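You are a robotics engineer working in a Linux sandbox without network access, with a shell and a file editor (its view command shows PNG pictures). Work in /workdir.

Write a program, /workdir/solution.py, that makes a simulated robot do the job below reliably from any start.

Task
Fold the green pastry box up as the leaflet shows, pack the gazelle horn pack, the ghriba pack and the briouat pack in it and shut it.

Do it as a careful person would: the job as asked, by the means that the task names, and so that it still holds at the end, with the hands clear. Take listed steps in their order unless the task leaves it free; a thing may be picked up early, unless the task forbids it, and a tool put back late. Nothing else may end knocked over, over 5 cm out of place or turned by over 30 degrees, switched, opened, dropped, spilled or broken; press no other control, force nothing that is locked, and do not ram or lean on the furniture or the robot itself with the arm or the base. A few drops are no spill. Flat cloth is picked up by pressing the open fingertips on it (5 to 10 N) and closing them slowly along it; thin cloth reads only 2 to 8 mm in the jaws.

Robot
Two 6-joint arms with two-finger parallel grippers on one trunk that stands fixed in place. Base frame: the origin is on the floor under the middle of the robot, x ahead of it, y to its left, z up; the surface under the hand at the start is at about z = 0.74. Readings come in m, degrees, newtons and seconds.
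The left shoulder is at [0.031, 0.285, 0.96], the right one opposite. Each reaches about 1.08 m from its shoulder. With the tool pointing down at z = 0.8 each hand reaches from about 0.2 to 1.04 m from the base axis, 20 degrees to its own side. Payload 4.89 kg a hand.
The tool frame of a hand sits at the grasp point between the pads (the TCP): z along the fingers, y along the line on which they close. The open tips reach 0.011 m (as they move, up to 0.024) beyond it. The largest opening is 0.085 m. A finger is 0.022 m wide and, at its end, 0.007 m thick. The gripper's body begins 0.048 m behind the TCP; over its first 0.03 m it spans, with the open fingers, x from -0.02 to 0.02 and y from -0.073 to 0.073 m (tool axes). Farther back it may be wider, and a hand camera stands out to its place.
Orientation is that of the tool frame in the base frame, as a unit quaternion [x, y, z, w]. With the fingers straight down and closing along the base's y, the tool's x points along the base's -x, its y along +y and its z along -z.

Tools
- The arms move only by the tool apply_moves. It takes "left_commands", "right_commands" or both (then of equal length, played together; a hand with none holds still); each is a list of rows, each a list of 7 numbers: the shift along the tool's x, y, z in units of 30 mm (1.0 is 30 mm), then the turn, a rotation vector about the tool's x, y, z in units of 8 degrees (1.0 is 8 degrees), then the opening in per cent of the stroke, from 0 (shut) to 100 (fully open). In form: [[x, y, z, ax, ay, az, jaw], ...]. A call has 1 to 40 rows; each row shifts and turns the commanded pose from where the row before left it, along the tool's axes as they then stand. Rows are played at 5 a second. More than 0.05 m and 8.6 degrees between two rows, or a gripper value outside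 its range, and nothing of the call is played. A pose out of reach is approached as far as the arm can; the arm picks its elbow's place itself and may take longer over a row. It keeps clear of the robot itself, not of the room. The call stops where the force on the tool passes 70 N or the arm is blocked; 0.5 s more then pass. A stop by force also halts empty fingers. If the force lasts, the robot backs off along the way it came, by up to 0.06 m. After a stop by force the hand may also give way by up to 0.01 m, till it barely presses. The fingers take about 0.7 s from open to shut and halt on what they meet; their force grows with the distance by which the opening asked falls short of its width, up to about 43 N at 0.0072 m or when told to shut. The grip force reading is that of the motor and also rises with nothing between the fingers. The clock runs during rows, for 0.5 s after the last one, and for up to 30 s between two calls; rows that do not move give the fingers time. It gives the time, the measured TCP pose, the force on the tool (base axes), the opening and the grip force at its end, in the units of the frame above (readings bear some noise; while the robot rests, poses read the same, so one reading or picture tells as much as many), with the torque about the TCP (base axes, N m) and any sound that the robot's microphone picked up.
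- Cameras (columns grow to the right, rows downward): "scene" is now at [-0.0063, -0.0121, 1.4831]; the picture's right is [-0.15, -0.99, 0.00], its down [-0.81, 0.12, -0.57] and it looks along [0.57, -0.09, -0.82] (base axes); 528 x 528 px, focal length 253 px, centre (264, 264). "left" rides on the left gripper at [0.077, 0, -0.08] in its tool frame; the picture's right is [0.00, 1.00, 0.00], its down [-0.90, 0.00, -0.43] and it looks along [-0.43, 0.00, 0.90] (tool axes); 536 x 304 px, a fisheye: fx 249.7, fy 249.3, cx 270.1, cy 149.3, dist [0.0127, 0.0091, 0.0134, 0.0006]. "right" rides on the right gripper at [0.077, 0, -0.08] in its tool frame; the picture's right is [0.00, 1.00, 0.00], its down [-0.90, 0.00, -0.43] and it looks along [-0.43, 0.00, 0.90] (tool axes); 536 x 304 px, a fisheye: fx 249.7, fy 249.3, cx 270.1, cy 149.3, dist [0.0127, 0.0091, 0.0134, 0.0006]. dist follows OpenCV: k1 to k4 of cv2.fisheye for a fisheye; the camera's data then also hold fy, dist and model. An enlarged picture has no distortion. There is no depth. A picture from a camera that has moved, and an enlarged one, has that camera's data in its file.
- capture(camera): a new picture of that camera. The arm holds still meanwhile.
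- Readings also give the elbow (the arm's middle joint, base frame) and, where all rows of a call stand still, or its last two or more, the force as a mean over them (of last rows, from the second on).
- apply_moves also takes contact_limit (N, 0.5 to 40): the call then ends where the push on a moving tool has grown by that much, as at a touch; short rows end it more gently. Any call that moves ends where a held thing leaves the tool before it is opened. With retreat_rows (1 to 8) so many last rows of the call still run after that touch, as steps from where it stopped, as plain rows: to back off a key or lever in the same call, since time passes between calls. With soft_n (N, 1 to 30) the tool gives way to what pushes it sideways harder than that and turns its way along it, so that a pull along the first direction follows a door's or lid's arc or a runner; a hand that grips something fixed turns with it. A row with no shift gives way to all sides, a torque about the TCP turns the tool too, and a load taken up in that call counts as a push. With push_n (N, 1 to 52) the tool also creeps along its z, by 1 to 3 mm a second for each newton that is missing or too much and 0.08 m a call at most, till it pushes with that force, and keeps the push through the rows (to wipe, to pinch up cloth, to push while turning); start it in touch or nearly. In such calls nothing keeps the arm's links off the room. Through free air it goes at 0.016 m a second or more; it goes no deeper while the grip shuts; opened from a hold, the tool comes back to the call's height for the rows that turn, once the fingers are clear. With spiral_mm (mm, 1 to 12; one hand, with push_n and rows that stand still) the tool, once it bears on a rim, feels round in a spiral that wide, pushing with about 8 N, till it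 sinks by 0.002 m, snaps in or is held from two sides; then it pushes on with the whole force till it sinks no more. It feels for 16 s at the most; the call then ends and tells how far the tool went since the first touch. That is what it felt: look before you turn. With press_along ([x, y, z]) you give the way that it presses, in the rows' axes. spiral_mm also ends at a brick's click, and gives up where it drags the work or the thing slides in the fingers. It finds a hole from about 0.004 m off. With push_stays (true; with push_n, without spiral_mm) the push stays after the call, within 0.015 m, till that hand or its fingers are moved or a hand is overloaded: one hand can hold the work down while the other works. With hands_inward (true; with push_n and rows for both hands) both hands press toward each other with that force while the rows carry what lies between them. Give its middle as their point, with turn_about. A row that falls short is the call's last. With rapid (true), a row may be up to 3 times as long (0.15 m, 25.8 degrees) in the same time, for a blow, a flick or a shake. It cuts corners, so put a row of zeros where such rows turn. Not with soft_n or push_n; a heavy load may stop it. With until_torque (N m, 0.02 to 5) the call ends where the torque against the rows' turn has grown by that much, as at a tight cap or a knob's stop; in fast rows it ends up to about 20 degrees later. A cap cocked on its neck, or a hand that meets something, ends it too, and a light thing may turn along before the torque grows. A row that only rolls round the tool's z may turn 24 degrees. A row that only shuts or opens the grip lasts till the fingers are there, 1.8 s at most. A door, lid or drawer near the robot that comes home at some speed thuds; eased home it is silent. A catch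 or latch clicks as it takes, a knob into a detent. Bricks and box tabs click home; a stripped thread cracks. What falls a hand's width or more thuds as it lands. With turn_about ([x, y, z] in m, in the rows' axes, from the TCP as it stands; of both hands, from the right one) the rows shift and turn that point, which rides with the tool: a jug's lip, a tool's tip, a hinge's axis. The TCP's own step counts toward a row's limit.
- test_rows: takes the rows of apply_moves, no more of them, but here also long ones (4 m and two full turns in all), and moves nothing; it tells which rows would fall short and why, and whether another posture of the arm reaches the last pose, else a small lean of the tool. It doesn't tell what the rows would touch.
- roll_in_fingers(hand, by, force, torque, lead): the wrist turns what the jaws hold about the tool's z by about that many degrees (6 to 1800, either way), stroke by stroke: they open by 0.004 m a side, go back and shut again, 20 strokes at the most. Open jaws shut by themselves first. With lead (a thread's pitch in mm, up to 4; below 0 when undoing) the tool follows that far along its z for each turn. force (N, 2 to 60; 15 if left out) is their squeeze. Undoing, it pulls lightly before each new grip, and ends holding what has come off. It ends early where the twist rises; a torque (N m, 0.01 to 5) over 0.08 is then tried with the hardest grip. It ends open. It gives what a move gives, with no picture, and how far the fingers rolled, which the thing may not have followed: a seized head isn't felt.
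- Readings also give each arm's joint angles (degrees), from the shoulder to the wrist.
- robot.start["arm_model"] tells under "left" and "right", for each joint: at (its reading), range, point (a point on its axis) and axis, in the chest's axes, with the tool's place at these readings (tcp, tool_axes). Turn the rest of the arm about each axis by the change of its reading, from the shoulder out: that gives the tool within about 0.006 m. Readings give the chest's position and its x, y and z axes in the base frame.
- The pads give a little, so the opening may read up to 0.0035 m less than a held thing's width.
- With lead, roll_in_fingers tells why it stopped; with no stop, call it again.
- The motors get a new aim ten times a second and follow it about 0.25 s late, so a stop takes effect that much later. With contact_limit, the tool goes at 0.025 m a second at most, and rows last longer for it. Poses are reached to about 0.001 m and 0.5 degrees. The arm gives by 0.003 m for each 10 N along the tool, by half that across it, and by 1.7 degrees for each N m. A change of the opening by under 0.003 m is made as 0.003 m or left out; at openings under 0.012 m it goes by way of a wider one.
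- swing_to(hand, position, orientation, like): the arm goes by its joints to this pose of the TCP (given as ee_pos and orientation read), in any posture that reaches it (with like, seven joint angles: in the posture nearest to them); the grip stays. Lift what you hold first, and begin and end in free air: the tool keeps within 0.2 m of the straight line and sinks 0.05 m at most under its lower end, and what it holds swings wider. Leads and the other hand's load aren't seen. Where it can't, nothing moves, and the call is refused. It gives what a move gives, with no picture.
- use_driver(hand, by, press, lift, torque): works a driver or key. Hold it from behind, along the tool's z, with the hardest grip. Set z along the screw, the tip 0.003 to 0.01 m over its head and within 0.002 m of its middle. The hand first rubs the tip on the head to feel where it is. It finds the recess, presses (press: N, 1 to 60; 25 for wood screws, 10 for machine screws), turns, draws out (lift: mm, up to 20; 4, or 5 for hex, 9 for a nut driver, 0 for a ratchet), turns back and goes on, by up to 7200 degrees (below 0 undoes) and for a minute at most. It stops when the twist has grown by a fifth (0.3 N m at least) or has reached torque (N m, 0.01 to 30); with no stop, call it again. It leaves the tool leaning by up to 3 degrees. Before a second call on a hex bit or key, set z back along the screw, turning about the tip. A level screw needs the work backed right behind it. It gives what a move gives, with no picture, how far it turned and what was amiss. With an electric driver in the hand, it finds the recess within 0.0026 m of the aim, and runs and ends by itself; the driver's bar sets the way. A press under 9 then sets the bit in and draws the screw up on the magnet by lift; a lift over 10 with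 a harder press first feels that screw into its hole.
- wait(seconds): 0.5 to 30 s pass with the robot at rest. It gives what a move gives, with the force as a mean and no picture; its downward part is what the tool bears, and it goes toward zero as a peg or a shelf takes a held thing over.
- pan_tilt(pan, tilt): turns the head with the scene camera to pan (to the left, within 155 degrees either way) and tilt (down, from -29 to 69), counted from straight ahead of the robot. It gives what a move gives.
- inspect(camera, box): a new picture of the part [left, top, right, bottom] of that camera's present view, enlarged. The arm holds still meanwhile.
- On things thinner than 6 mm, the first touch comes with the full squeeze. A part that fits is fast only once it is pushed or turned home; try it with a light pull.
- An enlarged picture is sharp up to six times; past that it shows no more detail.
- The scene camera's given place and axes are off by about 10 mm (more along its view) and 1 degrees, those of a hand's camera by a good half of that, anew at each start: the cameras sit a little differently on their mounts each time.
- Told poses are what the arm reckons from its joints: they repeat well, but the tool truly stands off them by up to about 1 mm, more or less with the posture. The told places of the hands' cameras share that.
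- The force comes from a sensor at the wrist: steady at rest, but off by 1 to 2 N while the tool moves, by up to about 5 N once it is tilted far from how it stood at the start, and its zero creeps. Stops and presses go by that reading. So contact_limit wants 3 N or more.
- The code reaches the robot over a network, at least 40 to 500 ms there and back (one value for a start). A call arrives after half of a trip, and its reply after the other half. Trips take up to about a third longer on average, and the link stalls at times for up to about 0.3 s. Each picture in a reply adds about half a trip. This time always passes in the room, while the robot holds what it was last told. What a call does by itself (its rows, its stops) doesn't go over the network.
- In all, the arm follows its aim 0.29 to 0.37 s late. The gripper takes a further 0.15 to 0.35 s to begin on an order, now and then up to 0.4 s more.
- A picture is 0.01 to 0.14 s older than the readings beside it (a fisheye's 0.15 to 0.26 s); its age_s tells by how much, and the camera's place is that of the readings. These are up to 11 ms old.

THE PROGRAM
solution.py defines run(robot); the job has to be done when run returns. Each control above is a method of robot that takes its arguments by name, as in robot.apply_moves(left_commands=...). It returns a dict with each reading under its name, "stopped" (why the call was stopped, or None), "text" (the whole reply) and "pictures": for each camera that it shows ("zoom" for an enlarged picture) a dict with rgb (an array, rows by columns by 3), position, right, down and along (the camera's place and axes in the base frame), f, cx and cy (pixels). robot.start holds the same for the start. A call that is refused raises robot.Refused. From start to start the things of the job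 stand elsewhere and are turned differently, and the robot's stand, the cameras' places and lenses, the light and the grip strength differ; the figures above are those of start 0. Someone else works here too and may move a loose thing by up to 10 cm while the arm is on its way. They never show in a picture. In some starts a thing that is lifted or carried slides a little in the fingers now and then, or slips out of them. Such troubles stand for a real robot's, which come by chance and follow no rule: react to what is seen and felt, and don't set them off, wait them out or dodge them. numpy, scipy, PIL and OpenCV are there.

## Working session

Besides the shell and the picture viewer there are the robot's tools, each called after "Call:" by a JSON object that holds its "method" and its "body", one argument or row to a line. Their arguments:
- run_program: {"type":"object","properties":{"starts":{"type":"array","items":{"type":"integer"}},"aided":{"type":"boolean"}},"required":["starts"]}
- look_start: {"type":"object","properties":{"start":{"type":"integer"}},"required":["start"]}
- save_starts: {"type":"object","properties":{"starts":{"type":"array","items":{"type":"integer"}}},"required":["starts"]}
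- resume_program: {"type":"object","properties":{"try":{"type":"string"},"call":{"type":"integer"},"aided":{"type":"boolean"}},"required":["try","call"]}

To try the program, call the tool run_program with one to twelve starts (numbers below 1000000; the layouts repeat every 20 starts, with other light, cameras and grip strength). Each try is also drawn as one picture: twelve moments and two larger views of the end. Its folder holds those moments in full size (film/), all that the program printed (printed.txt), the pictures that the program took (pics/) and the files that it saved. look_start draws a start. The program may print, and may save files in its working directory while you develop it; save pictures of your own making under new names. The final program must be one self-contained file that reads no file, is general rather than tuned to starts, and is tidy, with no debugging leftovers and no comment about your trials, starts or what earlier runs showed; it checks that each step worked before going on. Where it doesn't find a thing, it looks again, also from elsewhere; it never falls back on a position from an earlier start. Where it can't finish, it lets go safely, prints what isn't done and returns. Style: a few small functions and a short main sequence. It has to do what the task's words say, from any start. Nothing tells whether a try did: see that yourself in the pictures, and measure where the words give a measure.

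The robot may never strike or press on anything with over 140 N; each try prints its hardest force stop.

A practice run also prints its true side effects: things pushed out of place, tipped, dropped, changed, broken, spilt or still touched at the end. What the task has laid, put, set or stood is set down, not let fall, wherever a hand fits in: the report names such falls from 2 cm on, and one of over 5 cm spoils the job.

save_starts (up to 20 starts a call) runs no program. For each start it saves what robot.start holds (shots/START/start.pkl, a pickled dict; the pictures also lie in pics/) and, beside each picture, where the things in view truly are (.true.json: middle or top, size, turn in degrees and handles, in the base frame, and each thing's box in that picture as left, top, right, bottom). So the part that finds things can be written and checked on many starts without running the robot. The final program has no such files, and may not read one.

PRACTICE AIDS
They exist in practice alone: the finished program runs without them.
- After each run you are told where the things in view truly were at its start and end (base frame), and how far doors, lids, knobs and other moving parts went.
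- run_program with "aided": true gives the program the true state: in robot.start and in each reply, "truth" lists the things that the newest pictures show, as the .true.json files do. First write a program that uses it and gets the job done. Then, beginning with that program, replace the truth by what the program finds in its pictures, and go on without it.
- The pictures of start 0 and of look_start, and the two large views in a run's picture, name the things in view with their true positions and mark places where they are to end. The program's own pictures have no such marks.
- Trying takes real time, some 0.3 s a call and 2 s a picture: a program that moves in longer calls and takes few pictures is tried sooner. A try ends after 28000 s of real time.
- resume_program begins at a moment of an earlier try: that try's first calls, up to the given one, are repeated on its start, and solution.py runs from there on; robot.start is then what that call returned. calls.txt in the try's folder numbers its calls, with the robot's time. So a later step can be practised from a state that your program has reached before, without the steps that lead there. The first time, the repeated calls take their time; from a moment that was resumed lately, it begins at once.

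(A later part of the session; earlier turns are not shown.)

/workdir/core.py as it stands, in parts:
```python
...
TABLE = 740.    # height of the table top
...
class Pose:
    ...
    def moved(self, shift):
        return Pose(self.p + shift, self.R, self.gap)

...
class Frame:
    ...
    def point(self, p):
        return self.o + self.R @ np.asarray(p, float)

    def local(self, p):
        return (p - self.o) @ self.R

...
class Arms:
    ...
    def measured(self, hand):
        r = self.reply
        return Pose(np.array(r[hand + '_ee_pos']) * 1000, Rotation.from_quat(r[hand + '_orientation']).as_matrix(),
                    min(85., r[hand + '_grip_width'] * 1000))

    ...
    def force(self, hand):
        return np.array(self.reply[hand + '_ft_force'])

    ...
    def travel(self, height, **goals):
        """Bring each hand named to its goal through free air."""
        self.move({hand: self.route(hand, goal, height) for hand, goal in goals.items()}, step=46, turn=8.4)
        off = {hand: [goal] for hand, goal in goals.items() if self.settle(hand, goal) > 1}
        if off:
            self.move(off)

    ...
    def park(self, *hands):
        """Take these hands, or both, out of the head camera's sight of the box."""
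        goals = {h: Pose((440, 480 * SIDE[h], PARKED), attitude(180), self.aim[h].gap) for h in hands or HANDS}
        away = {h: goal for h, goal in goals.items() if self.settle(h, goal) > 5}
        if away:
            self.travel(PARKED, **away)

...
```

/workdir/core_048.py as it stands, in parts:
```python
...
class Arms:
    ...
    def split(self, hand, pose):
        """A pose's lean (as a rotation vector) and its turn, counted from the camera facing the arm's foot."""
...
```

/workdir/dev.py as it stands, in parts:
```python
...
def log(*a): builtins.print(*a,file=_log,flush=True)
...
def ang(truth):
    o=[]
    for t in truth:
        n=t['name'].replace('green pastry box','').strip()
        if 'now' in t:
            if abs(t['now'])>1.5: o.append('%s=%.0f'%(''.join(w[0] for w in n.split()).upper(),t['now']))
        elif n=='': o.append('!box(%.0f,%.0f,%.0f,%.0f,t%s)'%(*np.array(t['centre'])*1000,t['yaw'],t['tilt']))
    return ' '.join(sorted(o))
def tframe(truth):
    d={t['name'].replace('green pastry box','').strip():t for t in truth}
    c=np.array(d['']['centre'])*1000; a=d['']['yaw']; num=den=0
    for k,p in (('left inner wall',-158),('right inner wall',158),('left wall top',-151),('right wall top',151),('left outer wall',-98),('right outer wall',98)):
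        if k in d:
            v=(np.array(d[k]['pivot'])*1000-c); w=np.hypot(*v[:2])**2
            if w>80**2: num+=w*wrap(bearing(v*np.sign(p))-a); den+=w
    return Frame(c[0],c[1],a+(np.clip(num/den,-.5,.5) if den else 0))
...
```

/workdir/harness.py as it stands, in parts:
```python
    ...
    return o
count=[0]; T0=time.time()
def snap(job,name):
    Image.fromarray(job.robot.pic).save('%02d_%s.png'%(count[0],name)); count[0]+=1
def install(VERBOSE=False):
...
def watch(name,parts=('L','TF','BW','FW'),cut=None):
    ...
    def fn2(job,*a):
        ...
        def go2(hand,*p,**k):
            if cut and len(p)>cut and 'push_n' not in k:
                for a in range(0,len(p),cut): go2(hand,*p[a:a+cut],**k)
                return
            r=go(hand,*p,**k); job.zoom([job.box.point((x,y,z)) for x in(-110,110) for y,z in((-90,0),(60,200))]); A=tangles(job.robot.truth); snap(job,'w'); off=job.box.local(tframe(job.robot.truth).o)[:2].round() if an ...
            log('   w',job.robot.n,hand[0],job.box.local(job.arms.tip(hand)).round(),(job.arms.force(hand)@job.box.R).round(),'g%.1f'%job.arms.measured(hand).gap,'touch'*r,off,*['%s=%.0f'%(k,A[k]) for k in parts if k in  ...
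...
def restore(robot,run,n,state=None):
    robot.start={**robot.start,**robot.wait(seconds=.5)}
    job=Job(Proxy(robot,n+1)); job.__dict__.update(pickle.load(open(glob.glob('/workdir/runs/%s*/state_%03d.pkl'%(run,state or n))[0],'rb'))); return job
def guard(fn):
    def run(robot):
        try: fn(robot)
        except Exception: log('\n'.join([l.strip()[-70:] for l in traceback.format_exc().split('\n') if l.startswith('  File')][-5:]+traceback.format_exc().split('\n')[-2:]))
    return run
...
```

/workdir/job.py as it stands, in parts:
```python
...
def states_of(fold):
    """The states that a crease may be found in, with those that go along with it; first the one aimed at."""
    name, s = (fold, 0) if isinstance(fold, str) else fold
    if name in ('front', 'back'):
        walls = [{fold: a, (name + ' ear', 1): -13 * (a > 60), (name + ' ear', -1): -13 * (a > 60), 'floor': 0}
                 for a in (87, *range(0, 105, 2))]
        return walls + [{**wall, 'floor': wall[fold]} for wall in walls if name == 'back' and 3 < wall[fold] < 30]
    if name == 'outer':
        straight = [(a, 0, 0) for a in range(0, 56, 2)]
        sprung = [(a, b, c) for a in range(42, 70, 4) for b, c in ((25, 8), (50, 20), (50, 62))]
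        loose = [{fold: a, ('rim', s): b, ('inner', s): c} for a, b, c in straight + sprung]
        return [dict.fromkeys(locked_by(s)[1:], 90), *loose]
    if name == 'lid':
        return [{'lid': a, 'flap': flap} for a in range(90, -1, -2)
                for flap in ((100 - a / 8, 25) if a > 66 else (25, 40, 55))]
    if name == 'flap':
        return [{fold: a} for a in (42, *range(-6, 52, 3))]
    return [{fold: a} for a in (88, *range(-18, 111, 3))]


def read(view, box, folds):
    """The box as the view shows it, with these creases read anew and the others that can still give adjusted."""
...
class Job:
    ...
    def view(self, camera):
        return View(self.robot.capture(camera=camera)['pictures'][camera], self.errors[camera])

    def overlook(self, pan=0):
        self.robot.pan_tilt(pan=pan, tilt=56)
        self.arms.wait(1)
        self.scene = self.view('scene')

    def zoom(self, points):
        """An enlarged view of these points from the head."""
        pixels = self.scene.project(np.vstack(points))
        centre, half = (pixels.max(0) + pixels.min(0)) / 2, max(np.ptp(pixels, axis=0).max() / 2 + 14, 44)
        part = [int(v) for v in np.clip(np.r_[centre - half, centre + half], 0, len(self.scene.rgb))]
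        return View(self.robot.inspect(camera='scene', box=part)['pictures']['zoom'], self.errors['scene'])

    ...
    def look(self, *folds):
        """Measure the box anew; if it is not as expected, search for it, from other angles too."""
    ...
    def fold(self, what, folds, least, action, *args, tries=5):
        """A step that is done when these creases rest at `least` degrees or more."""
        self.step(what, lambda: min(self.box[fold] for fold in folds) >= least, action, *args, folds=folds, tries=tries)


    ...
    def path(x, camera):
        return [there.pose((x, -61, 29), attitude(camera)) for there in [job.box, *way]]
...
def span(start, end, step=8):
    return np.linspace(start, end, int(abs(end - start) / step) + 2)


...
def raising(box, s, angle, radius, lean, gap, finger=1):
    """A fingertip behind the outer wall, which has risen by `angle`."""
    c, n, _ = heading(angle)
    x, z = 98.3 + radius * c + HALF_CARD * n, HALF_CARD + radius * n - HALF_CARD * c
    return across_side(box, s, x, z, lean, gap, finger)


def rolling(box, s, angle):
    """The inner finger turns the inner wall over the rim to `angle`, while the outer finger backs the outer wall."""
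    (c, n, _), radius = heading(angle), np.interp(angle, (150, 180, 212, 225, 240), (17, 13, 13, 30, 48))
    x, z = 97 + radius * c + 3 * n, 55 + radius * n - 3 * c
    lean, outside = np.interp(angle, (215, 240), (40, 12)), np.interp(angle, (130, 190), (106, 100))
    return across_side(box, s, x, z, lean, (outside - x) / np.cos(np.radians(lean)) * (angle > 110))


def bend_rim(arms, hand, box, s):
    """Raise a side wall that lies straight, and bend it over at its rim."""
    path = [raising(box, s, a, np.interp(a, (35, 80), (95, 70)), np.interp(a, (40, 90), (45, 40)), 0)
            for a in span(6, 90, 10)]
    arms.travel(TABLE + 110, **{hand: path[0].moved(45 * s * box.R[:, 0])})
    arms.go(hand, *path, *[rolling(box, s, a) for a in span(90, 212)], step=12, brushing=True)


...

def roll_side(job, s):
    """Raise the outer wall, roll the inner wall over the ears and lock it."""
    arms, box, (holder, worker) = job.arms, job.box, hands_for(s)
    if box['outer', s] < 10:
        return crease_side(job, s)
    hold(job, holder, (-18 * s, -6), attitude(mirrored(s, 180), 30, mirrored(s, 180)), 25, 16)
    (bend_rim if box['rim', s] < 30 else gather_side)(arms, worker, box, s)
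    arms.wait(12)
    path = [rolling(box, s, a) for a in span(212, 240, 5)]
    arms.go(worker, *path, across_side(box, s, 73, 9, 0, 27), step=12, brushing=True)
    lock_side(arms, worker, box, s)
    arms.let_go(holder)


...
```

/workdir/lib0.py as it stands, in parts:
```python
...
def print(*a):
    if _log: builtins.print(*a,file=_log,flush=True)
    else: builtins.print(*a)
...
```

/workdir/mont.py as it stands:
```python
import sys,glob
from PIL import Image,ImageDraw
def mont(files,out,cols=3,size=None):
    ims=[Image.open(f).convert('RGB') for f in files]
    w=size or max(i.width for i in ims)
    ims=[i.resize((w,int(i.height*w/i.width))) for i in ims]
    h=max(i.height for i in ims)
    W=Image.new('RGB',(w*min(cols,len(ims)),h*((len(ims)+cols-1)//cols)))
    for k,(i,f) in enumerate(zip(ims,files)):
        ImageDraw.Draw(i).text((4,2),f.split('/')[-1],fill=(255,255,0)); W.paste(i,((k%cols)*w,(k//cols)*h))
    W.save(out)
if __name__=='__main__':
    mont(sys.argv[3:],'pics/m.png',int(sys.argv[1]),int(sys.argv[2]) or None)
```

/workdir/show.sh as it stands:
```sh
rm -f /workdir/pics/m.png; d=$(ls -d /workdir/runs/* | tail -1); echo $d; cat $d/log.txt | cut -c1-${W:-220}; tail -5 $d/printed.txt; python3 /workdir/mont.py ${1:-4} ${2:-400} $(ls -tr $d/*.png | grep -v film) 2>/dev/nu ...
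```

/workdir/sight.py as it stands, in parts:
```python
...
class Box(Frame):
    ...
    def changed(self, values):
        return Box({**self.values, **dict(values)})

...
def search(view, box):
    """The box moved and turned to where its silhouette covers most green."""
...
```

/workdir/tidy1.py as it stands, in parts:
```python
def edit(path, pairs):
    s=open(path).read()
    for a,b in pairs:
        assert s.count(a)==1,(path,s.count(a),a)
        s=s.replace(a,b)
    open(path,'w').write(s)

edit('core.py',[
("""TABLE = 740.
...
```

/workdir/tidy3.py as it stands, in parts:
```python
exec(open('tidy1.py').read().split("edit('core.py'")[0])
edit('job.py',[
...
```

Call:
{"method": "run_program", "body": {
  "starts": [58],
  "aided": true
}}

```text
start 58: the program ran to its end; ended at 49 s after 30 calls; force stops 0; side effects: none; picture: runs/067_start58/film.png
truly, at the start (base frame, m): green pastry box middle [0.596, -0.073, 0.741], turned -87.0 degrees; gazelle horn pack middle [0.672, -0.34, 0.749], turned -107.0 degrees; green pastry box inside top [0.599, -0.073, 0.743], turned -87.0 degrees; ghriba pack middle [0.608, 0.231, 0.749], turned -75.0 degrees; briouat pack middle [0.824, -0.28, 0.749], turned 44.0 degrees; green pastry box left wall top middle [0.587, 0.081, 0.741], turned to 0.0 degrees (shut 90.0, open 0.0); green pastry box left inner wall middle [0.585, 0.111, 0.741], turned to 0.0 degrees (shut 90.0, open 0.0); green pastry box left outer wall middle [0.588, 0.052, 0.741], turned to -0.0 degrees (shut 90.0, open 0.0); green pastry box left front ear middle [0.505, 0.043, 0.741], turned to -0.0 degrees (shut 90.0, open 0.0); green pastry box right inner wall middle [0.606, -0.257, 0.741], turned to 0.0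 degrees (shut 90.0, open 0.0); green pastry box right wall top middle [0.604, -0.228, 0.741], turned to 0.0 degrees (shut 90.0, open 0.0); green pastry box left back ear middle [0.673, 0.052, 0.741], turned to 0.0 degrees (shut 90.0, open 0.0); green pastry box right outer wall middle [0.603, -0.198, 0.741], turned to -0.0 degrees (shut 90.0, open 0.0); green pastry box front wall middle [0.51, -0.078, 0.741], turned to 0.0 degrees (shut 90.0, open 0.0); green pastry box right back ear middle [0.686, -0.189, 0.741], turned to 0.0 degrees (shut 90.0, open 0.0); green pastry box back wall middle [0.681, -0.068, 0.741], turned to -0.0 degrees (shut 90.0, open 0.0)
truly, at the end (base frame, m): green pastry box middle [0.596, -0.073, 0.741], turned -87.0 degrees; gazelle horn pack middle [0.672, -0.34, 0.749], turned -107.0 degrees; green pastry box inside top [0.599, -0.073, 0.743], turned -87.0 degrees; ghriba pack middle [0.608, 0.231, 0.749], turned -75.0 degrees; briouat pack middle [0.824, -0.28, 0.749], turned 44.0 degrees; green pastry box right inner wall middle [0.606, -0.257, 0.741], turned to 0.0 degrees (shut 90.0, open 0.0); green pastry box right front ear middle [0.518, -0.199, 0.741], turned to -0.0 degrees (shut 90.0, open 0.0); green pastry box right wall top middle [0.604, -0.228, 0.741], turned to 0.0 degrees (shut 90.0, open 0.0); green pastry box right outer wall middle [0.603, -0.198, 0.741], turned to -0.0 degrees (shut 90.0, open 0.0)
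truly, parts that move: green pastry box left wall top turns from 90 (shut) to 0 (open) degrees: 0 at the start, 0 to 0 on the way, 0 at the end; green pastry box left inner wall turns from 90 (shut) to 0 (open) degrees: 0 at the start, 0 to 0 on the way, 0 at the end; green pastry box left outer wall turns from 90 (shut) to 0 (open) degrees: -0 at the start, -0 to -0 on the way, -0 at the end; green pastry box left front ear turns from 90 (shut) to 0 (open) degrees: -0 at the start, -0 to -0 on the way, -0 at the end; green pastry box right inner wall turns from 90 (shut) to 0 (open) degrees: 0 at the start, 0 to 0 on the way, 0 at the end; green pastry box right wall top turns from 90 (shut) to 0 (open) degrees: 0 at the start, 0 to 0 on the way, 0 at the end; green pastry box left back ear turns from 90 (shut) to 0 (open) degrees: 0 at the start, 0 to 0 on the way, 0 at the end; green pastry box right outer wall turns from 90 (shut) to 0 (open) degrees: -0 at the start, -0 to -0 on the way, -0 at the end
```

```bash
cd /workdir && cat > rolltimes.py <<'E'
import sys,glob
for d in sorted(glob.glob('runs/%s_start*'%sys.argv[1])):
    L=[l.split() for l in open(d+'/calls.txt')]; t=[0]+[float(l[1]) for l in L]; dt=[b-a for a,b in zip(t,t[1:])]
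    w=[i for i,l in enumerate(L) if l[3]=='wait' and 12<dt[i]<13.5][:2]
    print(d.split('_')[1],' | '.join(' '.join('%.1f'%dt[j] for j in range(i-2,i+12) if j!=i) for i in w))
E
python3 rolltimes.py 065; python3 rolltimes.py 066
cat > solution.py <<'E'
import sys; sys.path.insert(0,'/workdir'); import harness as H, job as J
from harness import *
def go(robot):
    job=restore(robot,'067',214,30); a=job.arms
    job.box=job.box.changed({'x':570,'y':0,'yaw':-90})
    job.zoom([job.box.point((x,y,z)) for x in(20,150) for y,z in((-70,0),(60,90))]); snap(job,'a'); f=tframe(job.robot.truth); log(ang(job.robot.truth))
    for h in HANDS: log(h,f.local(a.tip(h)).round(1),(a.force(h)@f.R).round(1),a.measured(h).gap)
    for h in HANDS: job.view(h); snap(job,h)
run=guard(go)
E
```

```text
start40 3.0 8.5 2.7 2.1 2.6 2.6 1.4 2.1 1.5 1.4 3.7 8.8 1.3 | 8.9 1.2 3.4 2.0 1.5 2.3 1.5 2.2 1.5 1.2 3.7 8.7 1.4
start41 1.1 9.2 3.3 2.0 1.3 2.6 1.5 2.2 1.7 1.2 3.7 8.9 1.3 | 1.1 9.3 4.2 2.2 1.7 2.2 1.5 2.2 1.5 1.1 3.8 8.8 1.4
start42 0.9 8.9 3.1 1.0 2.6 1.9 1.2 1.8 1.4 0.9 3.4 8.6 1.1 | 0.8 8.3 3.0 1.3 1.4 2.4 1.2 2.7 1.3 0.8 3.5 8.6 1.0
start43 0.9 8.9 3.1 1.7 1.8 2.4 1.3 1.9 1.3 0.9 3.5 8.6 1.1 | 0.9 9.0 3.1 1.3 1.8 3.3 1.5 1.9 1.5 0.9 3.5 8.6 1.1
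start44 0.9 9.0 3.1 1.8 5.7 2.0 1.3 2.1 1.3 0.9 3.6 8.5 1.2 | 0.9 8.3 2.5 1.1 2.0 1.9 1.4 1.9 1.3 0.9 3.6 8.5 1.1
start45 0.9 8.9 2.5 1.1 1.9 2.3 1.2 1.9 1.5 1.0 3.5 8.6 1.1 | 1.0 8.9 3.0 2.1 1.3 1.5 1.2 2.1 1.2 0.9 3.5 8.6 1.1
start46 1.1 9.1 2.7 1.2 1.7 2.6 1.3 2.0 1.7 1.0 3.7 8.7 1.2 | 1.0 9.2 3.4 1.9 1.9 2.6 1.4 2.1 1.5 1.1 3.6 8.7 1.4
start47 1.0 9.2 3.3 2.3 1.3 2.5 1.5 2.0 1.6 1.0 3.7 8.6 1.3 | 1.0 9.1 2.7 1.9 1.5 2.5 1.4 2.1 1.4 1.0 3.6 8.7 1.2
start48 1.2 9.3 3.4 2.1 1.5 2.7 1.6 2.2 1.8 1.2 3.8 8.8 1.4 | 1.3 9.3 2.8 1.6 1.3 2.4 1.6 2.2 1.7 1.1 3.9 8.9 1.5
start49 1.1 9.1 3.4 2.0 1.1 1.4 1.7 1.3 2.0 1.5 1.1 3.7 8.7 | 1.1 9.1 3.5 1.3 5.9 2.6 1.5 2.0 1.7 1.0 3.7 8.7 2.2
start50 2.8 8.4 3.2 1.2 1.8 2.5 1.3 2.0 1.6 1.0 3.6 8.6 1.2 | 2.8 8.4 3.3 2.1 1.5 2.0 1.5 2.0 1.3 1.0 3.6 8.7 1.2
start51 1.0 9.0 2.6 1.8 1.8 2.5 1.4 2.0 1.3 1.0 3.6 8.7 1.2 | 1.0 8.4 3.1 1.0 1.8 1.4 2.0 1.4 2.0 1.4 1.0 3.6 8.7
start52 1.1 9.1 3.3 2.0 1.5 2.5 1.5 2.2 1.7 1.0 3.8 8.7 1.3 | 1.1 9.1 3.3 1.9 2.4 2.6 1.4 2.1 1.5 1.1 3.7 8.9 1.2
start53 2.9 9.2 1.2 2.5 2.0 1.8 2.2 1.5 2.2 1.4 1.2 3.7 8.7 | 1.1 9.2 2.7 2.0 1.5 2.2 1.3 2.1 1.7 1.1 3.7 8.8 1.3
start54 1.3 9.2 2.7 1.3 6.0 2.7 1.5 2.3 1.5 1.2 3.7 8.7 1.4 | 1.1 8.6 2.7 2.1 1.9 2.3 1.5 2.1 1.6 1.1 3.8 8.7 1.3
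start55 1.0 8.9 3.1 1.8 1.3 1.6 1.3 2.0 1.4 0.9 3.6 8.7 1.1 | 0.9 9.0 3.2 1.1 1.8 2.0 1.4 1.9 1.3 1.0 3.6 8.6 1.4
start56 1.0 9.0 3.5 1.9 1.0 1.9 2.5 1.4 2.0 1.3 1.0 3.6 8.7 | 2.8 9.0 3.2 1.2 1.6 2.5 1.4 1.9 1.6 1.0 3.6 8.6 1.2
start57 1.0 9.0 3.2 1.9 1.4 2.1 1.4 2.0 1.4 1.2 3.6 8.7 1.2 | 1.0 9.0 3.6 1.2 1.8 2.5 1.2 2.2 1.4 1.0 3.6 8.7 1.2
start58 0.8 9.0 3.2 1.0 5.7 6.5 5.7 1.8 1.5 0.9 5.7 0.8 3.5 | 0.9 5.4 3.1 1.0 0.9 1.3 0.9 2.1 1.3 1.2 1.3 1.3 4.2
start59 0.9 9.0 3.2 1.8 1.4 2.0 1.3 2.0 1.3 1.0 3.5 8.5 1.2 | 0.9 8.4 3.2 2.1 1.3 2.0 1.2 1.9 1.3 1.0 3.5 8.5 1.2
start69 0.9 8.9 3.1 1.8 1.7 2.3 1.3 1.9 1.3 0.9 3.5 8.6 1.1 | 0.9 9.0 3.1 1.2 1.1 1.9 1.3 1.9 1.4 0.9 3.5 8.6 1.1
start70 0.9 8.4 3.2 1.2 1.1 2.1 1.4 1.9 1.4 1.0 3.5 8.6 1.2 | 1.0 9.0 2.6 2.1 1.2 2.1 1.3 2.0 1.4 0.9 3.6 8.6 1.3
start79 1.0 8.5 3.3 1.4 1.0 1.5 2.6 1.6 2.0 1.7 1.2 3.7 8.7 | 1.1 8.5 3.3 2.0 1.9 2.5 1.5 2.1 1.5 1.2 3.7 8.7 1.4
start90 0.9 9.0 2.5 1.1 1.8 2.0 1.3 2.0 1.5 0.9 3.6 8.5 1.2 | 2.7 9.0 3.2 1.8 1.6 2.0 1.3 2.0 1.5 0.9 3.6 8.5 1.1
```

Call:
{"method": "resume_program", "body": {
  "try": "066_start58",
  "call": 214,
  "aided": true
}}

```text
start 58: the program ran to its end; ended at 496 s after 4 calls; force stops 0; side effects: feast box is still touched; feast box right roll is still touched; feast box right inner is still touched; picture: runs/068_start58/film.png
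truly, at the start (base frame, m): green pastry box middle [0.596, -0.073, 0.741], turned -87.0 degrees; gazelle horn pack middle [0.672, -0.34, 0.749], turned -107.0 degrees; green pastry box inside top [0.599, -0.073, 0.743], turned -87.0 degrees; ghriba pack middle [0.608, 0.231, 0.749], turned -75.0 degrees; briouat pack middle [0.824, -0.28, 0.749], turned 44.0 degrees; green pastry box left wall top middle [0.587, 0.081, 0.741], turned to 0.0 degrees (shut 90.0, open 0.0); green pastry box left inner wall middle [0.585, 0.111, 0.741], turned to 0.0 degrees (shut 90.0, open 0.0); green pastry box left outer wall middle [0.588, 0.052, 0.741], turned to -0.0 degrees (shut 90.0, open 0.0); green pastry box left front ear middle [0.505, 0.043, 0.741], turned to -0.0 degrees (shut 90.0, open 0.0); green pastry box right inner wall middle [0.606, -0.257, 0.741], turned to 0.0 degrees (shut 90.0, open 0.0); green pastry box right wall top middle [0.604, -0.228, 0.741], turned to 0.0 degrees (shut 90.0, open 0.0); green pastry box left back ear middle [0.673, 0.052, 0.741], turned to 0.0 degrees (shut 90.0, open 0.0); green pastry box right outer wall middle [0.603, -0.198, 0.741], turned to -0.0 degrees (shut 90.0, open 0.0); green pastry box front wall middle [0.51, -0.078, 0.741], turned to 0.0 degrees (shut 90.0, open 0.0); green pastry box right back ear middle [0.686, -0.189, 0.741], turned to 0.0 degrees (shut 90.0, open 0.0); green pastry box back wall middle [0.681, -0.068, 0.741], turned to -0.0 degrees (shut 90.0, open 0.0)
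truly, at the end (base frame, m): green pastry box middle [0.56, 0.001, 0.741], turned -90.0 degrees; gazelle horn pack middle [0.672, -0.34, 0.749], turned -107.0 degrees; green pastry box inside top [0.564, 0.001, 0.743], turned -90.0 degrees; briouat pack middle [0.824, -0.28, 0.749], turned 44.0 degrees; green pastry box right wall top middle [0.56, -0.096, 0.798], turned to 14.2 degrees (shut 90.0, open 0.0); green pastry box right inner wall middle [0.56, -0.087, 0.826], turned to 4.1 degrees (shut 90.0, open 0.0); green pastry box right outer wall middle [0.56, -0.097, 0.768], turned to 90.8 degrees (shut 90.0, open 0.0); green pastry box right back ear middle [0.598, -0.093, 0.771], turned to 92.6 degrees (shut 90.0, open 0.0); green pastry box right front ear middle [0.525, -0.09, 0.768], turned to 98.6 degrees (shut 90.0, open 0.0); green pastry box front wall middle [0.5, 0.001, 0.768], turned to 86.7 degrees (shut 90.0, open 0.0); green pastry box left front ear middle [0.526, 0.097, 0.768], turned to 86.3 degrees (shut 90.0, open 0.0); green pastry box back wall middle [0.624, 0.0, 0.768], turned to 80.4 degrees (shut 90.0, open 0.0); green pastry box left back ear middle [0.598, 0.096, 0.771], turned to 88.1 degrees (shut 90.0, open 0.0); green pastry box right lid wing middle [0.637, -0.106, 0.852], turned to 0.5 degrees (shut 90.0, open 0.0); green pastry box left outer wall middle [0.56, 0.126, 0.742], turned to 0.1 degrees (shut 90.0, open 0.0); green pastry box lid middle [0.637, 0.0, 0.85], turned to 0.5 degrees (shut 90.0, open 0.0)
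truly, parts that move: green pastry box left wall top turns from 90 (shut) to 0 (open) degrees: 0 at the start, -1 to 0 on the way, -0.6 at the end; green pastry box left inner wall turns from 90 (shut) to 0 (open) degrees: 0 at the start, 0 to 0.9 on the way, 0.5 at the end; green pastry box left outer wall turns from 90 (shut) to 0 (open) degrees: -0 at the start, -0.1 to 0.1 on the way, 0.1 at the end; green pastry box left front ear turns from 90 (shut) to 0 (open) degrees: -0 at the start, -27.9 to 145.1 on the way, 86.3 at the end; green pastry box right inner wall turns from 90 (shut) to 0 (open) degrees: 0 at the start, 0 to 4.1 on the way, 4.1 at the end; green pastry box right wall top turns from 90 (shut) to 0 (open) degrees: 0 at the start, -0.5 to 14.3 on the way, 14.2 at the end; green pastry box left back ear turns from 90 (shut) to 0 (open) degrees: 0 at the start, -27.8 to 147.9 on the way, 88.1 at the end; green pastry box right outer wall turns from 90 (shut) to 0 (open) degrees: -0 at the start, -0.2 to 90.8 on the way, 90.8 at the end
```

```bash
cd /workdir && ./show.sh 3 420
```

```text
/workdir/runs/068_start58
!box(560,1,741,-90,t0) BW=80 FW=87 LBE=88 LFE=86 RBE=93 RFE=99 RIW=4 ROW=91 RWT=14
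left [-17.4  -4.5   8.6] [-2.6 -2.6 24. ] 16.299999999999997
right [94.4  0.7 49.5] [ 3.9 -2.9 12.4] 23.900000000000002
```

View /workdir/pics/m.png

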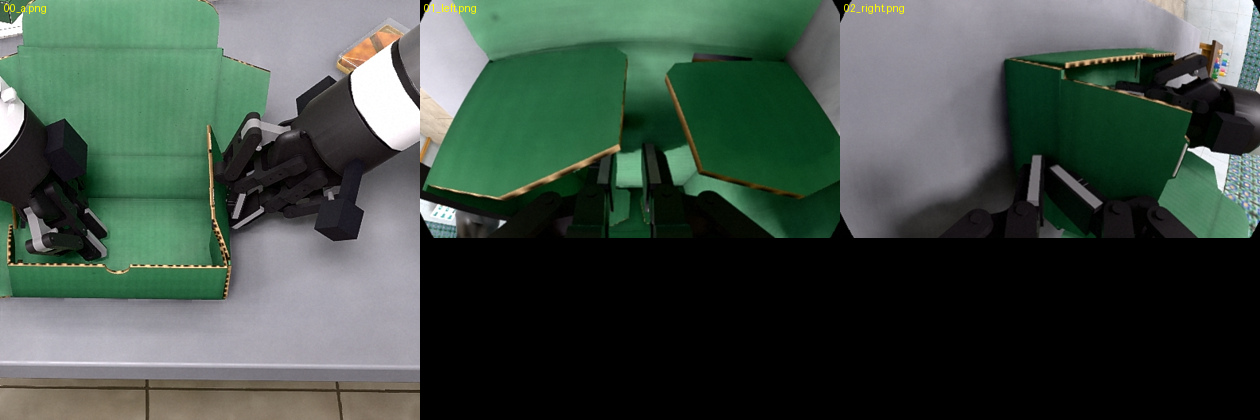

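```bash
cd /workdir && cat > rollread.py <<'E'
import re,sys,glob,numpy as np
for d in sorted(glob.glob('runs/%s_start*'%sys.argv[1])):
    L=open(d+'/trace.txt').read().split('\n'); out=[]
    T=[(i,int(re.search(r' t(\d+)',l)[1])) for i,l in enumerate(L) if re.search(r' t(\d+)',l)]
    w=[i for (j,a),(i,b) in zip(T,T[1:]) if ' wait ' in L[i] and 12<=b-a<=13][:2]
    for i,h in zip(w,'rl'):
        o=''
        for k in (-1,0,1):
            m=re.search(h+r' \[([^\]]*)\] F\[([^\]]*)\] g([\d.]+)',L[i+k]); F=[float(v) for v in m[2].split()]
            o+=' (%.0f,%.0f g%s)'%(-F[1]*(1 if h=='r' else -1),F[2],m[3])
        out.append(o)
    print(d.split('_')[1],*out,sep=' |')
E
python3 rollread.py 064
```

```text
start11 | (-2,11 g21.6) (-1,6 g20.8) (-1,1 g26.9) | (-2,6 g20.8) (-1,6 g20.8) (-2,3 g27.5)
start16 | (-3,7 g19.9) (-2,6 g19.9) (-3,3 g27.6) | (3,10 g21.3) (2,8 g20.7) (6,2 g26.8)
start20 | (-0,9 g22.0) (0,5 g21.2) (0,0 g27.6) | (-0,6 g21.2) (0,4 g21.2) (-1,2 g28.0)
start21 | (1,5 g20.5) (1,3 g20.5) (-3,2 g28.1) | (2,5 g20.7) (2,4 g20.7) (3,1 g26.5)
start29 | (-1,8 g21.3) (-1,4 g20.8) (-1,3 g27.5) | (-0,7 g22.0) (-0,6 g22.0) (-3,0 g28.0)
start30 | (0,10 g21.3) (1,6 g20.8) (-2,1 g27.5) | (1,6 g20.5) (1,6 g20.5) (1,0 g28.0)
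start32 | (-1,10 g22.1) (-1,6 g21.6) (0,1 g28.0) | (1,6 g21.3) (1,5 g21.3) (-1,1 g27.2)
start34 | (2,9 g21.5) (2,7 g21.1) (-1,2 g27.4) | (3,7 g20.4) (2,6 g20.4) (0,0 g28.1)
start35 | (-1,14 g21.2) (-0,11 g21.2) (0,0 g27.5) | (0,6 g21.2) (0,5 g21.2) (-0,1 g27.3)
start37 | (-1,12 g21.7) (-1,8 g20.7) (-1,1 g27.9) | (2,3 g22.0) (2,2 g22.0) (-0,2 g27.2)
start5 | (1,12 g20.8) (1,9 g20.8) (-0,2 g27.6) | (1,7 g21.2) (1,7 g21.2) (4,4 g28.0)
start6 | (-2,13 g21.6) (-2,8 g20.9) (-1,4 g27.2) | (1,9 g21.1) (1,8 g20.9) (2,2 g28.0)
```

```bash
cd /workdir && cat > tidy4.py <<'E'
exec(open('tidy1.py').read().split("edit('core.py'")[0])
edit('job.py',[
("""        sprung = [(a, b, c) for a in range(42, 70, 4) for b, c in ((25, 8), (50, 20), (50, 62))]
""","""        sprung = [(a, b, c) for a in range(42, 70, 4) for b in (8, 29, 50) for c in (8, 28, 48, 68)]
"""),
("""def rolling(box, s, angle):
""","""def rolling(box, s, angle, shut=False):
"""),
("""(outside - x) / np.cos(np.radians(lean)) * (angle > 110))""","""0 if shut else (outside - x) / np.cos(np.radians(lean)))"""),
("""    \"\"\"Raise a side wall that lies straight, and bend it over at its rim.\"\"\"
    path = [raising(box, s, a, np.interp(a, (35, 80), (95, 70)), np.interp(a, (40, 90), (45, 40)), 0)
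            for a in span(6, 90, 10)]
    arms.travel(TABLE + 110, **{hand: path[0].moved(45 * s * box.R[:, 0])})
    arms.go(hand, *path, *[rolling(box, s, a) for a in span(90, 212)], step=12, brushing=True)
""","""    \"\"\"Raise a side wall and bend it over at its rim: first with shut fingers, as one alone would curl.\"\"\"
    if box['outer', s] < 35:
        arc = [(a, np.interp(a, (35, 80), (95, 70))) for a in span(6, 90, 10)]
    else:
        arc = [(a, 42) for a in span(25, 80, 10)]
    path = [raising(box, s, a, radius, np.interp(a, (40, 90), (45, 40)), 0) for a, radius in arc]
    path += [rolling(box, s, a, shut=True) for a in (*span(90, 150), 128, 106)]
    arms.travel(TABLE + 110, **{hand: path[0].moved(45 * s * box.R[:, 0])})
    arms.go(hand, *path, step=12, brushing=True)
    arms.go(hand, rolling(box, s, 106), brushing=True)
    arms.go(hand, *[rolling(box, s, a) for a in span(114, 212)], step=12, brushing=True)
"""),
("(bend_rim if box['rim', s] < 30 else gather_side)","(bend_rim if box['rim', s] + box['inner', s] < 95 else gather_side)"),
])
E
python3 tidy4.py; cat > solution.py <<'E'
import sys; sys.path.insert(0,'/workdir'); import harness as H, job as J
from harness import *
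install(); watch('roll_side',('ROW','RWT','RIW'),cut=4)
def go(robot):
    job=restore(robot,'067',206,30); a=job.arms; job.overlook()
    job.box=job.box.changed({'x':560,'y':0,'yaw':-90,'front':87,'back':82,**{(n,s):88 for n in('front ear','back ear') for s in(1,-1)}})
    job.look(('outer',1)); J.roll_side(job,1); a.park(); job.look(('outer',1)); log(ang(job.robot.truth))
run=guard(go)
E
sed -i 's/for x in(-110,110) for y,z in((-90,0),(60,200))\])/for x in(-130,130) for y,z in((-90,0),(60,ZTOP))])/; s/^count=\[0\]/ZTOP=110; count=[0]/' harness.py
```

```text
(no output)
```

Call:
{"method": "resume_program", "body": {
  "try": "066_start58",
  "call": 206,
  "aided": true
}}

```text
start 58: the program ran to its end; ended at 565 s after 66 calls; force stops 0; side effects: none; picture: runs/069_start58/film.png
truly, at the start (base frame, m): green pastry box middle [0.596, -0.073, 0.741], turned -87.0 degrees; gazelle horn pack middle [0.672, -0.34, 0.749], turned -107.0 degrees; green pastry box inside top [0.599, -0.073, 0.743], turned -87.0 degrees; ghriba pack middle [0.608, 0.231, 0.749], turned -75.0 degrees; briouat pack middle [0.824, -0.28, 0.749], turned 44.0 degrees; green pastry box left wall top middle [0.587, 0.081, 0.741], turned to 0.0 degrees (shut 90.0, open 0.0); green pastry box left inner wall middle [0.585, 0.111, 0.741], turned to 0.0 degrees (shut 90.0, open 0.0); green pastry box left outer wall middle [0.588, 0.052, 0.741], turned to -0.0 degrees (shut 90.0, open 0.0); green pastry box left front ear middle [0.505, 0.043, 0.741], turned to -0.0 degrees (shut 90.0, open 0.0); green pastry box right inner wall middle [0.606, -0.257, 0.741], turned to 0.0 degrees (shut 90.0, open 0.0); green pastry box right wall top middle [0.604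, -0.228, 0.741], turned to 0.0 degrees (shut 90.0, open 0.0); green pastry box left back ear middle [0.673, 0.052, 0.741], turned to 0.0 degrees (shut 90.0, open 0.0); green pastry box right outer wall middle [0.603, -0.198, 0.741], turned to -0.0 degrees (shut 90.0, open 0.0); green pastry box front wall middle [0.51, -0.078, 0.741], turned to 0.0 degrees (shut 90.0, open 0.0); green pastry box right back ear middle [0.686, -0.189, 0.741], turned to 0.0 degrees (shut 90.0, open 0.0); green pastry box back wall middle [0.681, -0.068, 0.741], turned to -0.0 degrees (shut 90.0, open 0.0)
truly, at the end (base frame, m): green pastry box middle [0.561, 0.0, 0.741], turned -90.0 degrees; gazelle horn pack middle [0.672, -0.34, 0.749], turned -107.0 degrees; green pastry box inside top [0.565, 0.0, 0.743], turned -90.0 degrees; ghriba pack middle [0.669, 0.358, 0.749], turned -60.0 degrees; briouat pack middle [0.824, -0.28, 0.749], turned 44.0 degrees; green pastry box left inner wall middle [0.561, 0.184, 0.742], turned to 0.5 degrees (shut 90.0, open 0.0); green pastry box left wall top middle [0.561, 0.155, 0.742], turned to -0.5 degrees (shut 90.0, open 0.0); green pastry box right lid wing middle [0.622, -0.107, 0.854], turned to 0.5 degrees (shut 90.0, open 0.0); green pastry box left lid wing middle [0.623, 0.106, 0.854], turned to 0.5 degrees (shut 90.0, open 0.0)
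truly, parts that move: green pastry box left wall top turns from 90 (shut) to 0 (open) degrees: 0 at the start, -1 to 0 on the way, -0.5 at the end; green pastry box left inner wall turns from 90 (shut) to 0 (open) degrees: 0 at the start, 0 to 0.9 on the way, 0.5 at the end; green pastry box left outer wall turns from 90 (shut) to 0 (open) degrees: -0 at the start, -0.1 to 0.2 on the way, 0.2 at the end; green pastry box left front ear turns from 90 (shut) to 0 (open) degrees: -0 at the start, -27.9 to 145.1 on the way, 86.1 at the end; green pastry box right inner wall turns from 90 (shut) to 0 (open) degrees: 0 at the start, 0 to 108.9 on the way, 86 at the end; green pastry box right wall top turns from 90 (shut) to 0 (open) degrees: 0 at the start, -0.5 to 98.8 on the way, 93.2 at the end; green pastry box left back ear turns from 90 (shut) to 0 (open) degrees: 0 at the start, -27.8 to 147.9 on the way, 87.9 at the end; green pastry box right outer wall turns from 90 (shut) to 0 (open) degrees: -0 at the start, -0.2 to 90.8 on the way, 89.5 at the end
```

```bash
cd /workdir && ./show.sh 7 180
```

```text
/workdir/runs/069_start58
 211 t476 r460 a1.00 (560,-0,-90.2) err 1.2 0.2 -0.2 ROW=23
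   w 216 l [-18.  -6.  17.] [-1. -0. -0.] g16.0  [-1. -0.] ROW=22
   w 218 l [-18.  -5.   8.] [-2. -3. 24.] g16.3  [-0. -0.] ROW=22
   w 222 r [177.   0.  54.] [ 1. -2. -1.] g0.0  [-0. -0.] ROW=39 RWT=4 RIW=3
   w 224 r [123.   0.  72.] [ 2. -2.  0.] g0.0  [-0. -0.] ROW=74 RWT=4 RIW=4
   w 226 r [98.  0. 72.] [ 4. -2. -1.] g0.0  [-0. -0.] ROW=90 RWT=7 RIW=4
   w 228 r [90.  1. 70.] [ 6. -1.  1.] g0.0  [-0. -0.] ROW=91 RWT=23 RIW=10
   w 230 r [89.  1. 71.] [ 2. -1.  2.] g0.0  [-0. -0.] ROW=91 RWT=28 RIW=7
   w 232 r [95. -0. 72.] [ 1. -2.  0.] g0.0  [-0. -0.] ROW=90 RWT=20 RIW=3
   w 234 r [100.  -0.  68.] [ 1. -1.  0.] g13.7  [-0. -0.] ROW=90 RWT=18 RIW=3
   w 236 r [96.  0. 63.] [ 2. -1.  4.] g23.2  [-0. -0.] ROW=90 RWT=33 RIW=8
   w 238 r [92.  1. 55.] [ 0. -2.  6.] g24.3  [-0. -0.] ROW=90 RWT=53 RIW=11
   w 240 r [92.  0. 50.] [ 1. -2.  8.] g22.8  [-0. -0.] ROW=87 RWT=76 RIW=10
   w 243 r [92.  0. 45.] [ 0. -2.  7.] g21.7  [-0. -0.] ROW=89 RWT=88 RIW=23
   w 246 r [86.  1. 27.] [-2. -2.  3.] g31.2  [-0. -0.] ROW=90 RWT=99 RIW=39
   w 248 r [87.  0.  8.] [ 0. -0.  0.] g27.9  [ 1. -0.] ROW=90 RWT=99 RIW=59
   w 250 r [92.  0.  8.] [-3. -1.  6.] g21.7  [ 3. -0.] ROW=89 RWT=85 RIW=81
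   w 252 r [95.  0.  8.] [ 1. -1.  7.] g9.1  [-0. -0.] ROW=90 RWT=71 RIW=109
   w 254 r [95. -0.  8.] [-0. -1. -0.] g12.3  [-0. -0.] ROW=90 RWT=79 RIW=100
   w 256 r [95. -0.  8.] [-0. -0. -0.] g20.3  [-0. -0.] ROW=90 RWT=80 RIW=100
   w 258 r [94.  0. 83.] [ 0. -1. -1.] g20.3  [-0. -0.] ROW=90 RWT=80 RIW=99
   w 260 r [94.  1. 83.] [ 0. -1. -0.] g0.0  [-0. -0.] ROW=90 RWT=80 RIW=99
   w 262 r [93.  1. 61.] [-0. -1. -0.] g0.0  [-0. -0.] ROW=90 RWT=80 RIW=99
   w 264 r [92.  0. 55.] [-0. -6. 24.] g0.0  [-0. -0.] ROW=90 RWT=94 RIW=86
   w 267 r [93. -0. 84.] [ 0. -1. -0.] g0.0  [-0.  1.] ROW=90 RWT=93 RIW=86
   w 269 l [-33.  -5.  64.] [-1. -0. -0.] g16.0  [-0.  1.] ROW=90 RWT=93 RIW=86
 272 t565 r574 a0.98 (560,-1,-90.5) err 1.1 -0.5 -0.5 ROW=89
!box(561,0,741,-90,t0)
```

```bash
cd /workdir && cat > solution.py <<'E'
import sys; sys.path.insert(0,'/workdir'); import harness as H, job as J
from harness import *
install(); watch('roll_side',('ROW','RWT','RIW'),cut=5)
def go(robot):
    job=restore(robot,'067',238,30); a=job.arms; job.overlook()
    job.box=job.box.changed({'x':560,'y':0,'yaw':-90,'front':87,'back':82,('outer',1):23,**{(n,s):88 for n in('front ear','back ear') for s in(1,-1)}})
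    job.look(('outer',1)); log(job.box['rim',1],job.box['inner',1],ang(job.robot.truth))
    job.fold('rolling it', [('outer', 1)], 83, J.roll_side, 1, tries=3); log(ang(job.robot.truth))
run=guard(go)
E
```

```text
(no output)
```

Call:
{"method": "resume_program", "body": {
  "try": "066_start58",
  "call": 238,
  "aided": true
}}

```text
start 58: the program ran to its end; ended at 836 s after 156 calls; force stops 1, the hardest at 78 N; side effects: none; picture: runs/070_start58/film.png
truly, at the start (base frame, m): green pastry box middle [0.596, -0.073, 0.741], turned -87.0 degrees; gazelle horn pack middle [0.672, -0.34, 0.749], turned -107.0 degrees; green pastry box inside top [0.599, -0.073, 0.743], turned -87.0 degrees; ghriba pack middle [0.608, 0.231, 0.749], turned -75.0 degrees; briouat pack middle [0.824, -0.28, 0.749], turned 44.0 degrees; green pastry box left wall top middle [0.587, 0.081, 0.741], turned to 0.0 degrees (shut 90.0, open 0.0); green pastry box left inner wall middle [0.585, 0.111, 0.741], turned to 0.0 degrees (shut 90.0, open 0.0); green pastry box left outer wall middle [0.588, 0.052, 0.741], turned to -0.0 degrees (shut 90.0, open 0.0); green pastry box left front ear middle [0.505, 0.043, 0.741], turned to -0.0 degrees (shut 90.0, open 0.0); green pastry box right inner wall middle [0.606, -0.257, 0.741], turned to 0.0 degrees (shut 90.0, open 0.0); green pastry box right wall top middle [0.604, -0.228, 0.741], turned to 0.0 degrees (shut 90.0, open 0.0); green pastry box left back ear middle [0.673, 0.052, 0.741], turned to 0.0 degrees (shut 90.0, open 0.0); green pastry box right outer wall middle [0.603, -0.198, 0.741], turned to -0.0 degrees (shut 90.0, open 0.0); green pastry box front wall middle [0.51, -0.078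, 0.741], turned to 0.0 degrees (shut 90.0, open 0.0); green pastry box right back ear middle [0.686, -0.189, 0.741], turned to 0.0 degrees (shut 90.0, open 0.0); green pastry box back wall middle [0.681, -0.068, 0.741], turned to -0.0 degrees (shut 90.0, open 0.0)
truly, at the end (base frame, m): green pastry box middle [0.568, 0.007, 0.741], turned -90.0 degrees; gazelle horn pack middle [0.672, -0.34, 0.749], turned -107.0 degrees; green pastry box inside top [0.572, 0.007, 0.743], turned -90.0 degrees; ghriba pack middle [0.669, 0.358, 0.749], turned -60.0 degrees; briouat pack middle [0.824, -0.28, 0.749], turned 44.0 degrees; green pastry box left inner wall middle [0.57, 0.191, 0.742], turned to 0.4 degrees (shut 90.0, open 0.0); green pastry box left wall top middle [0.569, 0.162, 0.742], turned to -0.4 degrees (shut 90.0, open 0.0); green pastry box right wall top middle [0.567, -0.125, 0.786], turned to 48.7 degrees (shut 90.0, open 0.0); green pastry box left lid wing middle [0.633, 0.112, 0.854], turned to 0.4 degrees (shut 90.0, open 0.0); green pastry box right inner wall middle [0.567, -0.104, 0.806], turned to 40.1 degrees (shut 90.0, open 0.0); green pastry box right lid wing middle [0.631, -0.1, 0.854], turned to 0.4 degrees (shut 90.0, open 0.0)
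truly, parts that move: green pastry box left wall top turns from 90 (shut) to 0 (open) degrees: 0 at the start, -0.5 to 0 on the way, -0.4 at the end; green pastry box left inner wall turns from 90 (shut) to 0 (open) degrees: 0 at the start, 0 to 0.5 on the way, 0.4 at the end; green pastry box left outer wall turns from 90 (shut) to 0 (open) degrees: -0 at the start, -0 to 0.1 on the way, 0.1 at the end; green pastry box left front ear turns from 90 (shut) to 0 (open) degrees: -0 at the start, -0 to 86.3 on the way, 86 at the end; green pastry box right inner wall turns from 90 (shut) to 0 (open) degrees: 0 at the start, 0 to 76.2 on the way, 40.1 at the end; green pastry box right wall top turns from 90 (shut) to 0 (open) degrees: 0 at the start, 0 to 84.9 on the way, 48.7 at the end; green pastry box left back ear turns from 90 (shut) to 0 (open) degrees: 0 at the start, 0 to 88.1 on the way, 87.8 at the end; green pastry box right outer wall turns from 90 (shut) to 0 (open) degrees: -0 at the start, -0 to 91.3 on the way, 50.6 at the end
rolling it: stopped in row 3 (right hand): the force on the tool passed its limit at 78 N (the readi
```

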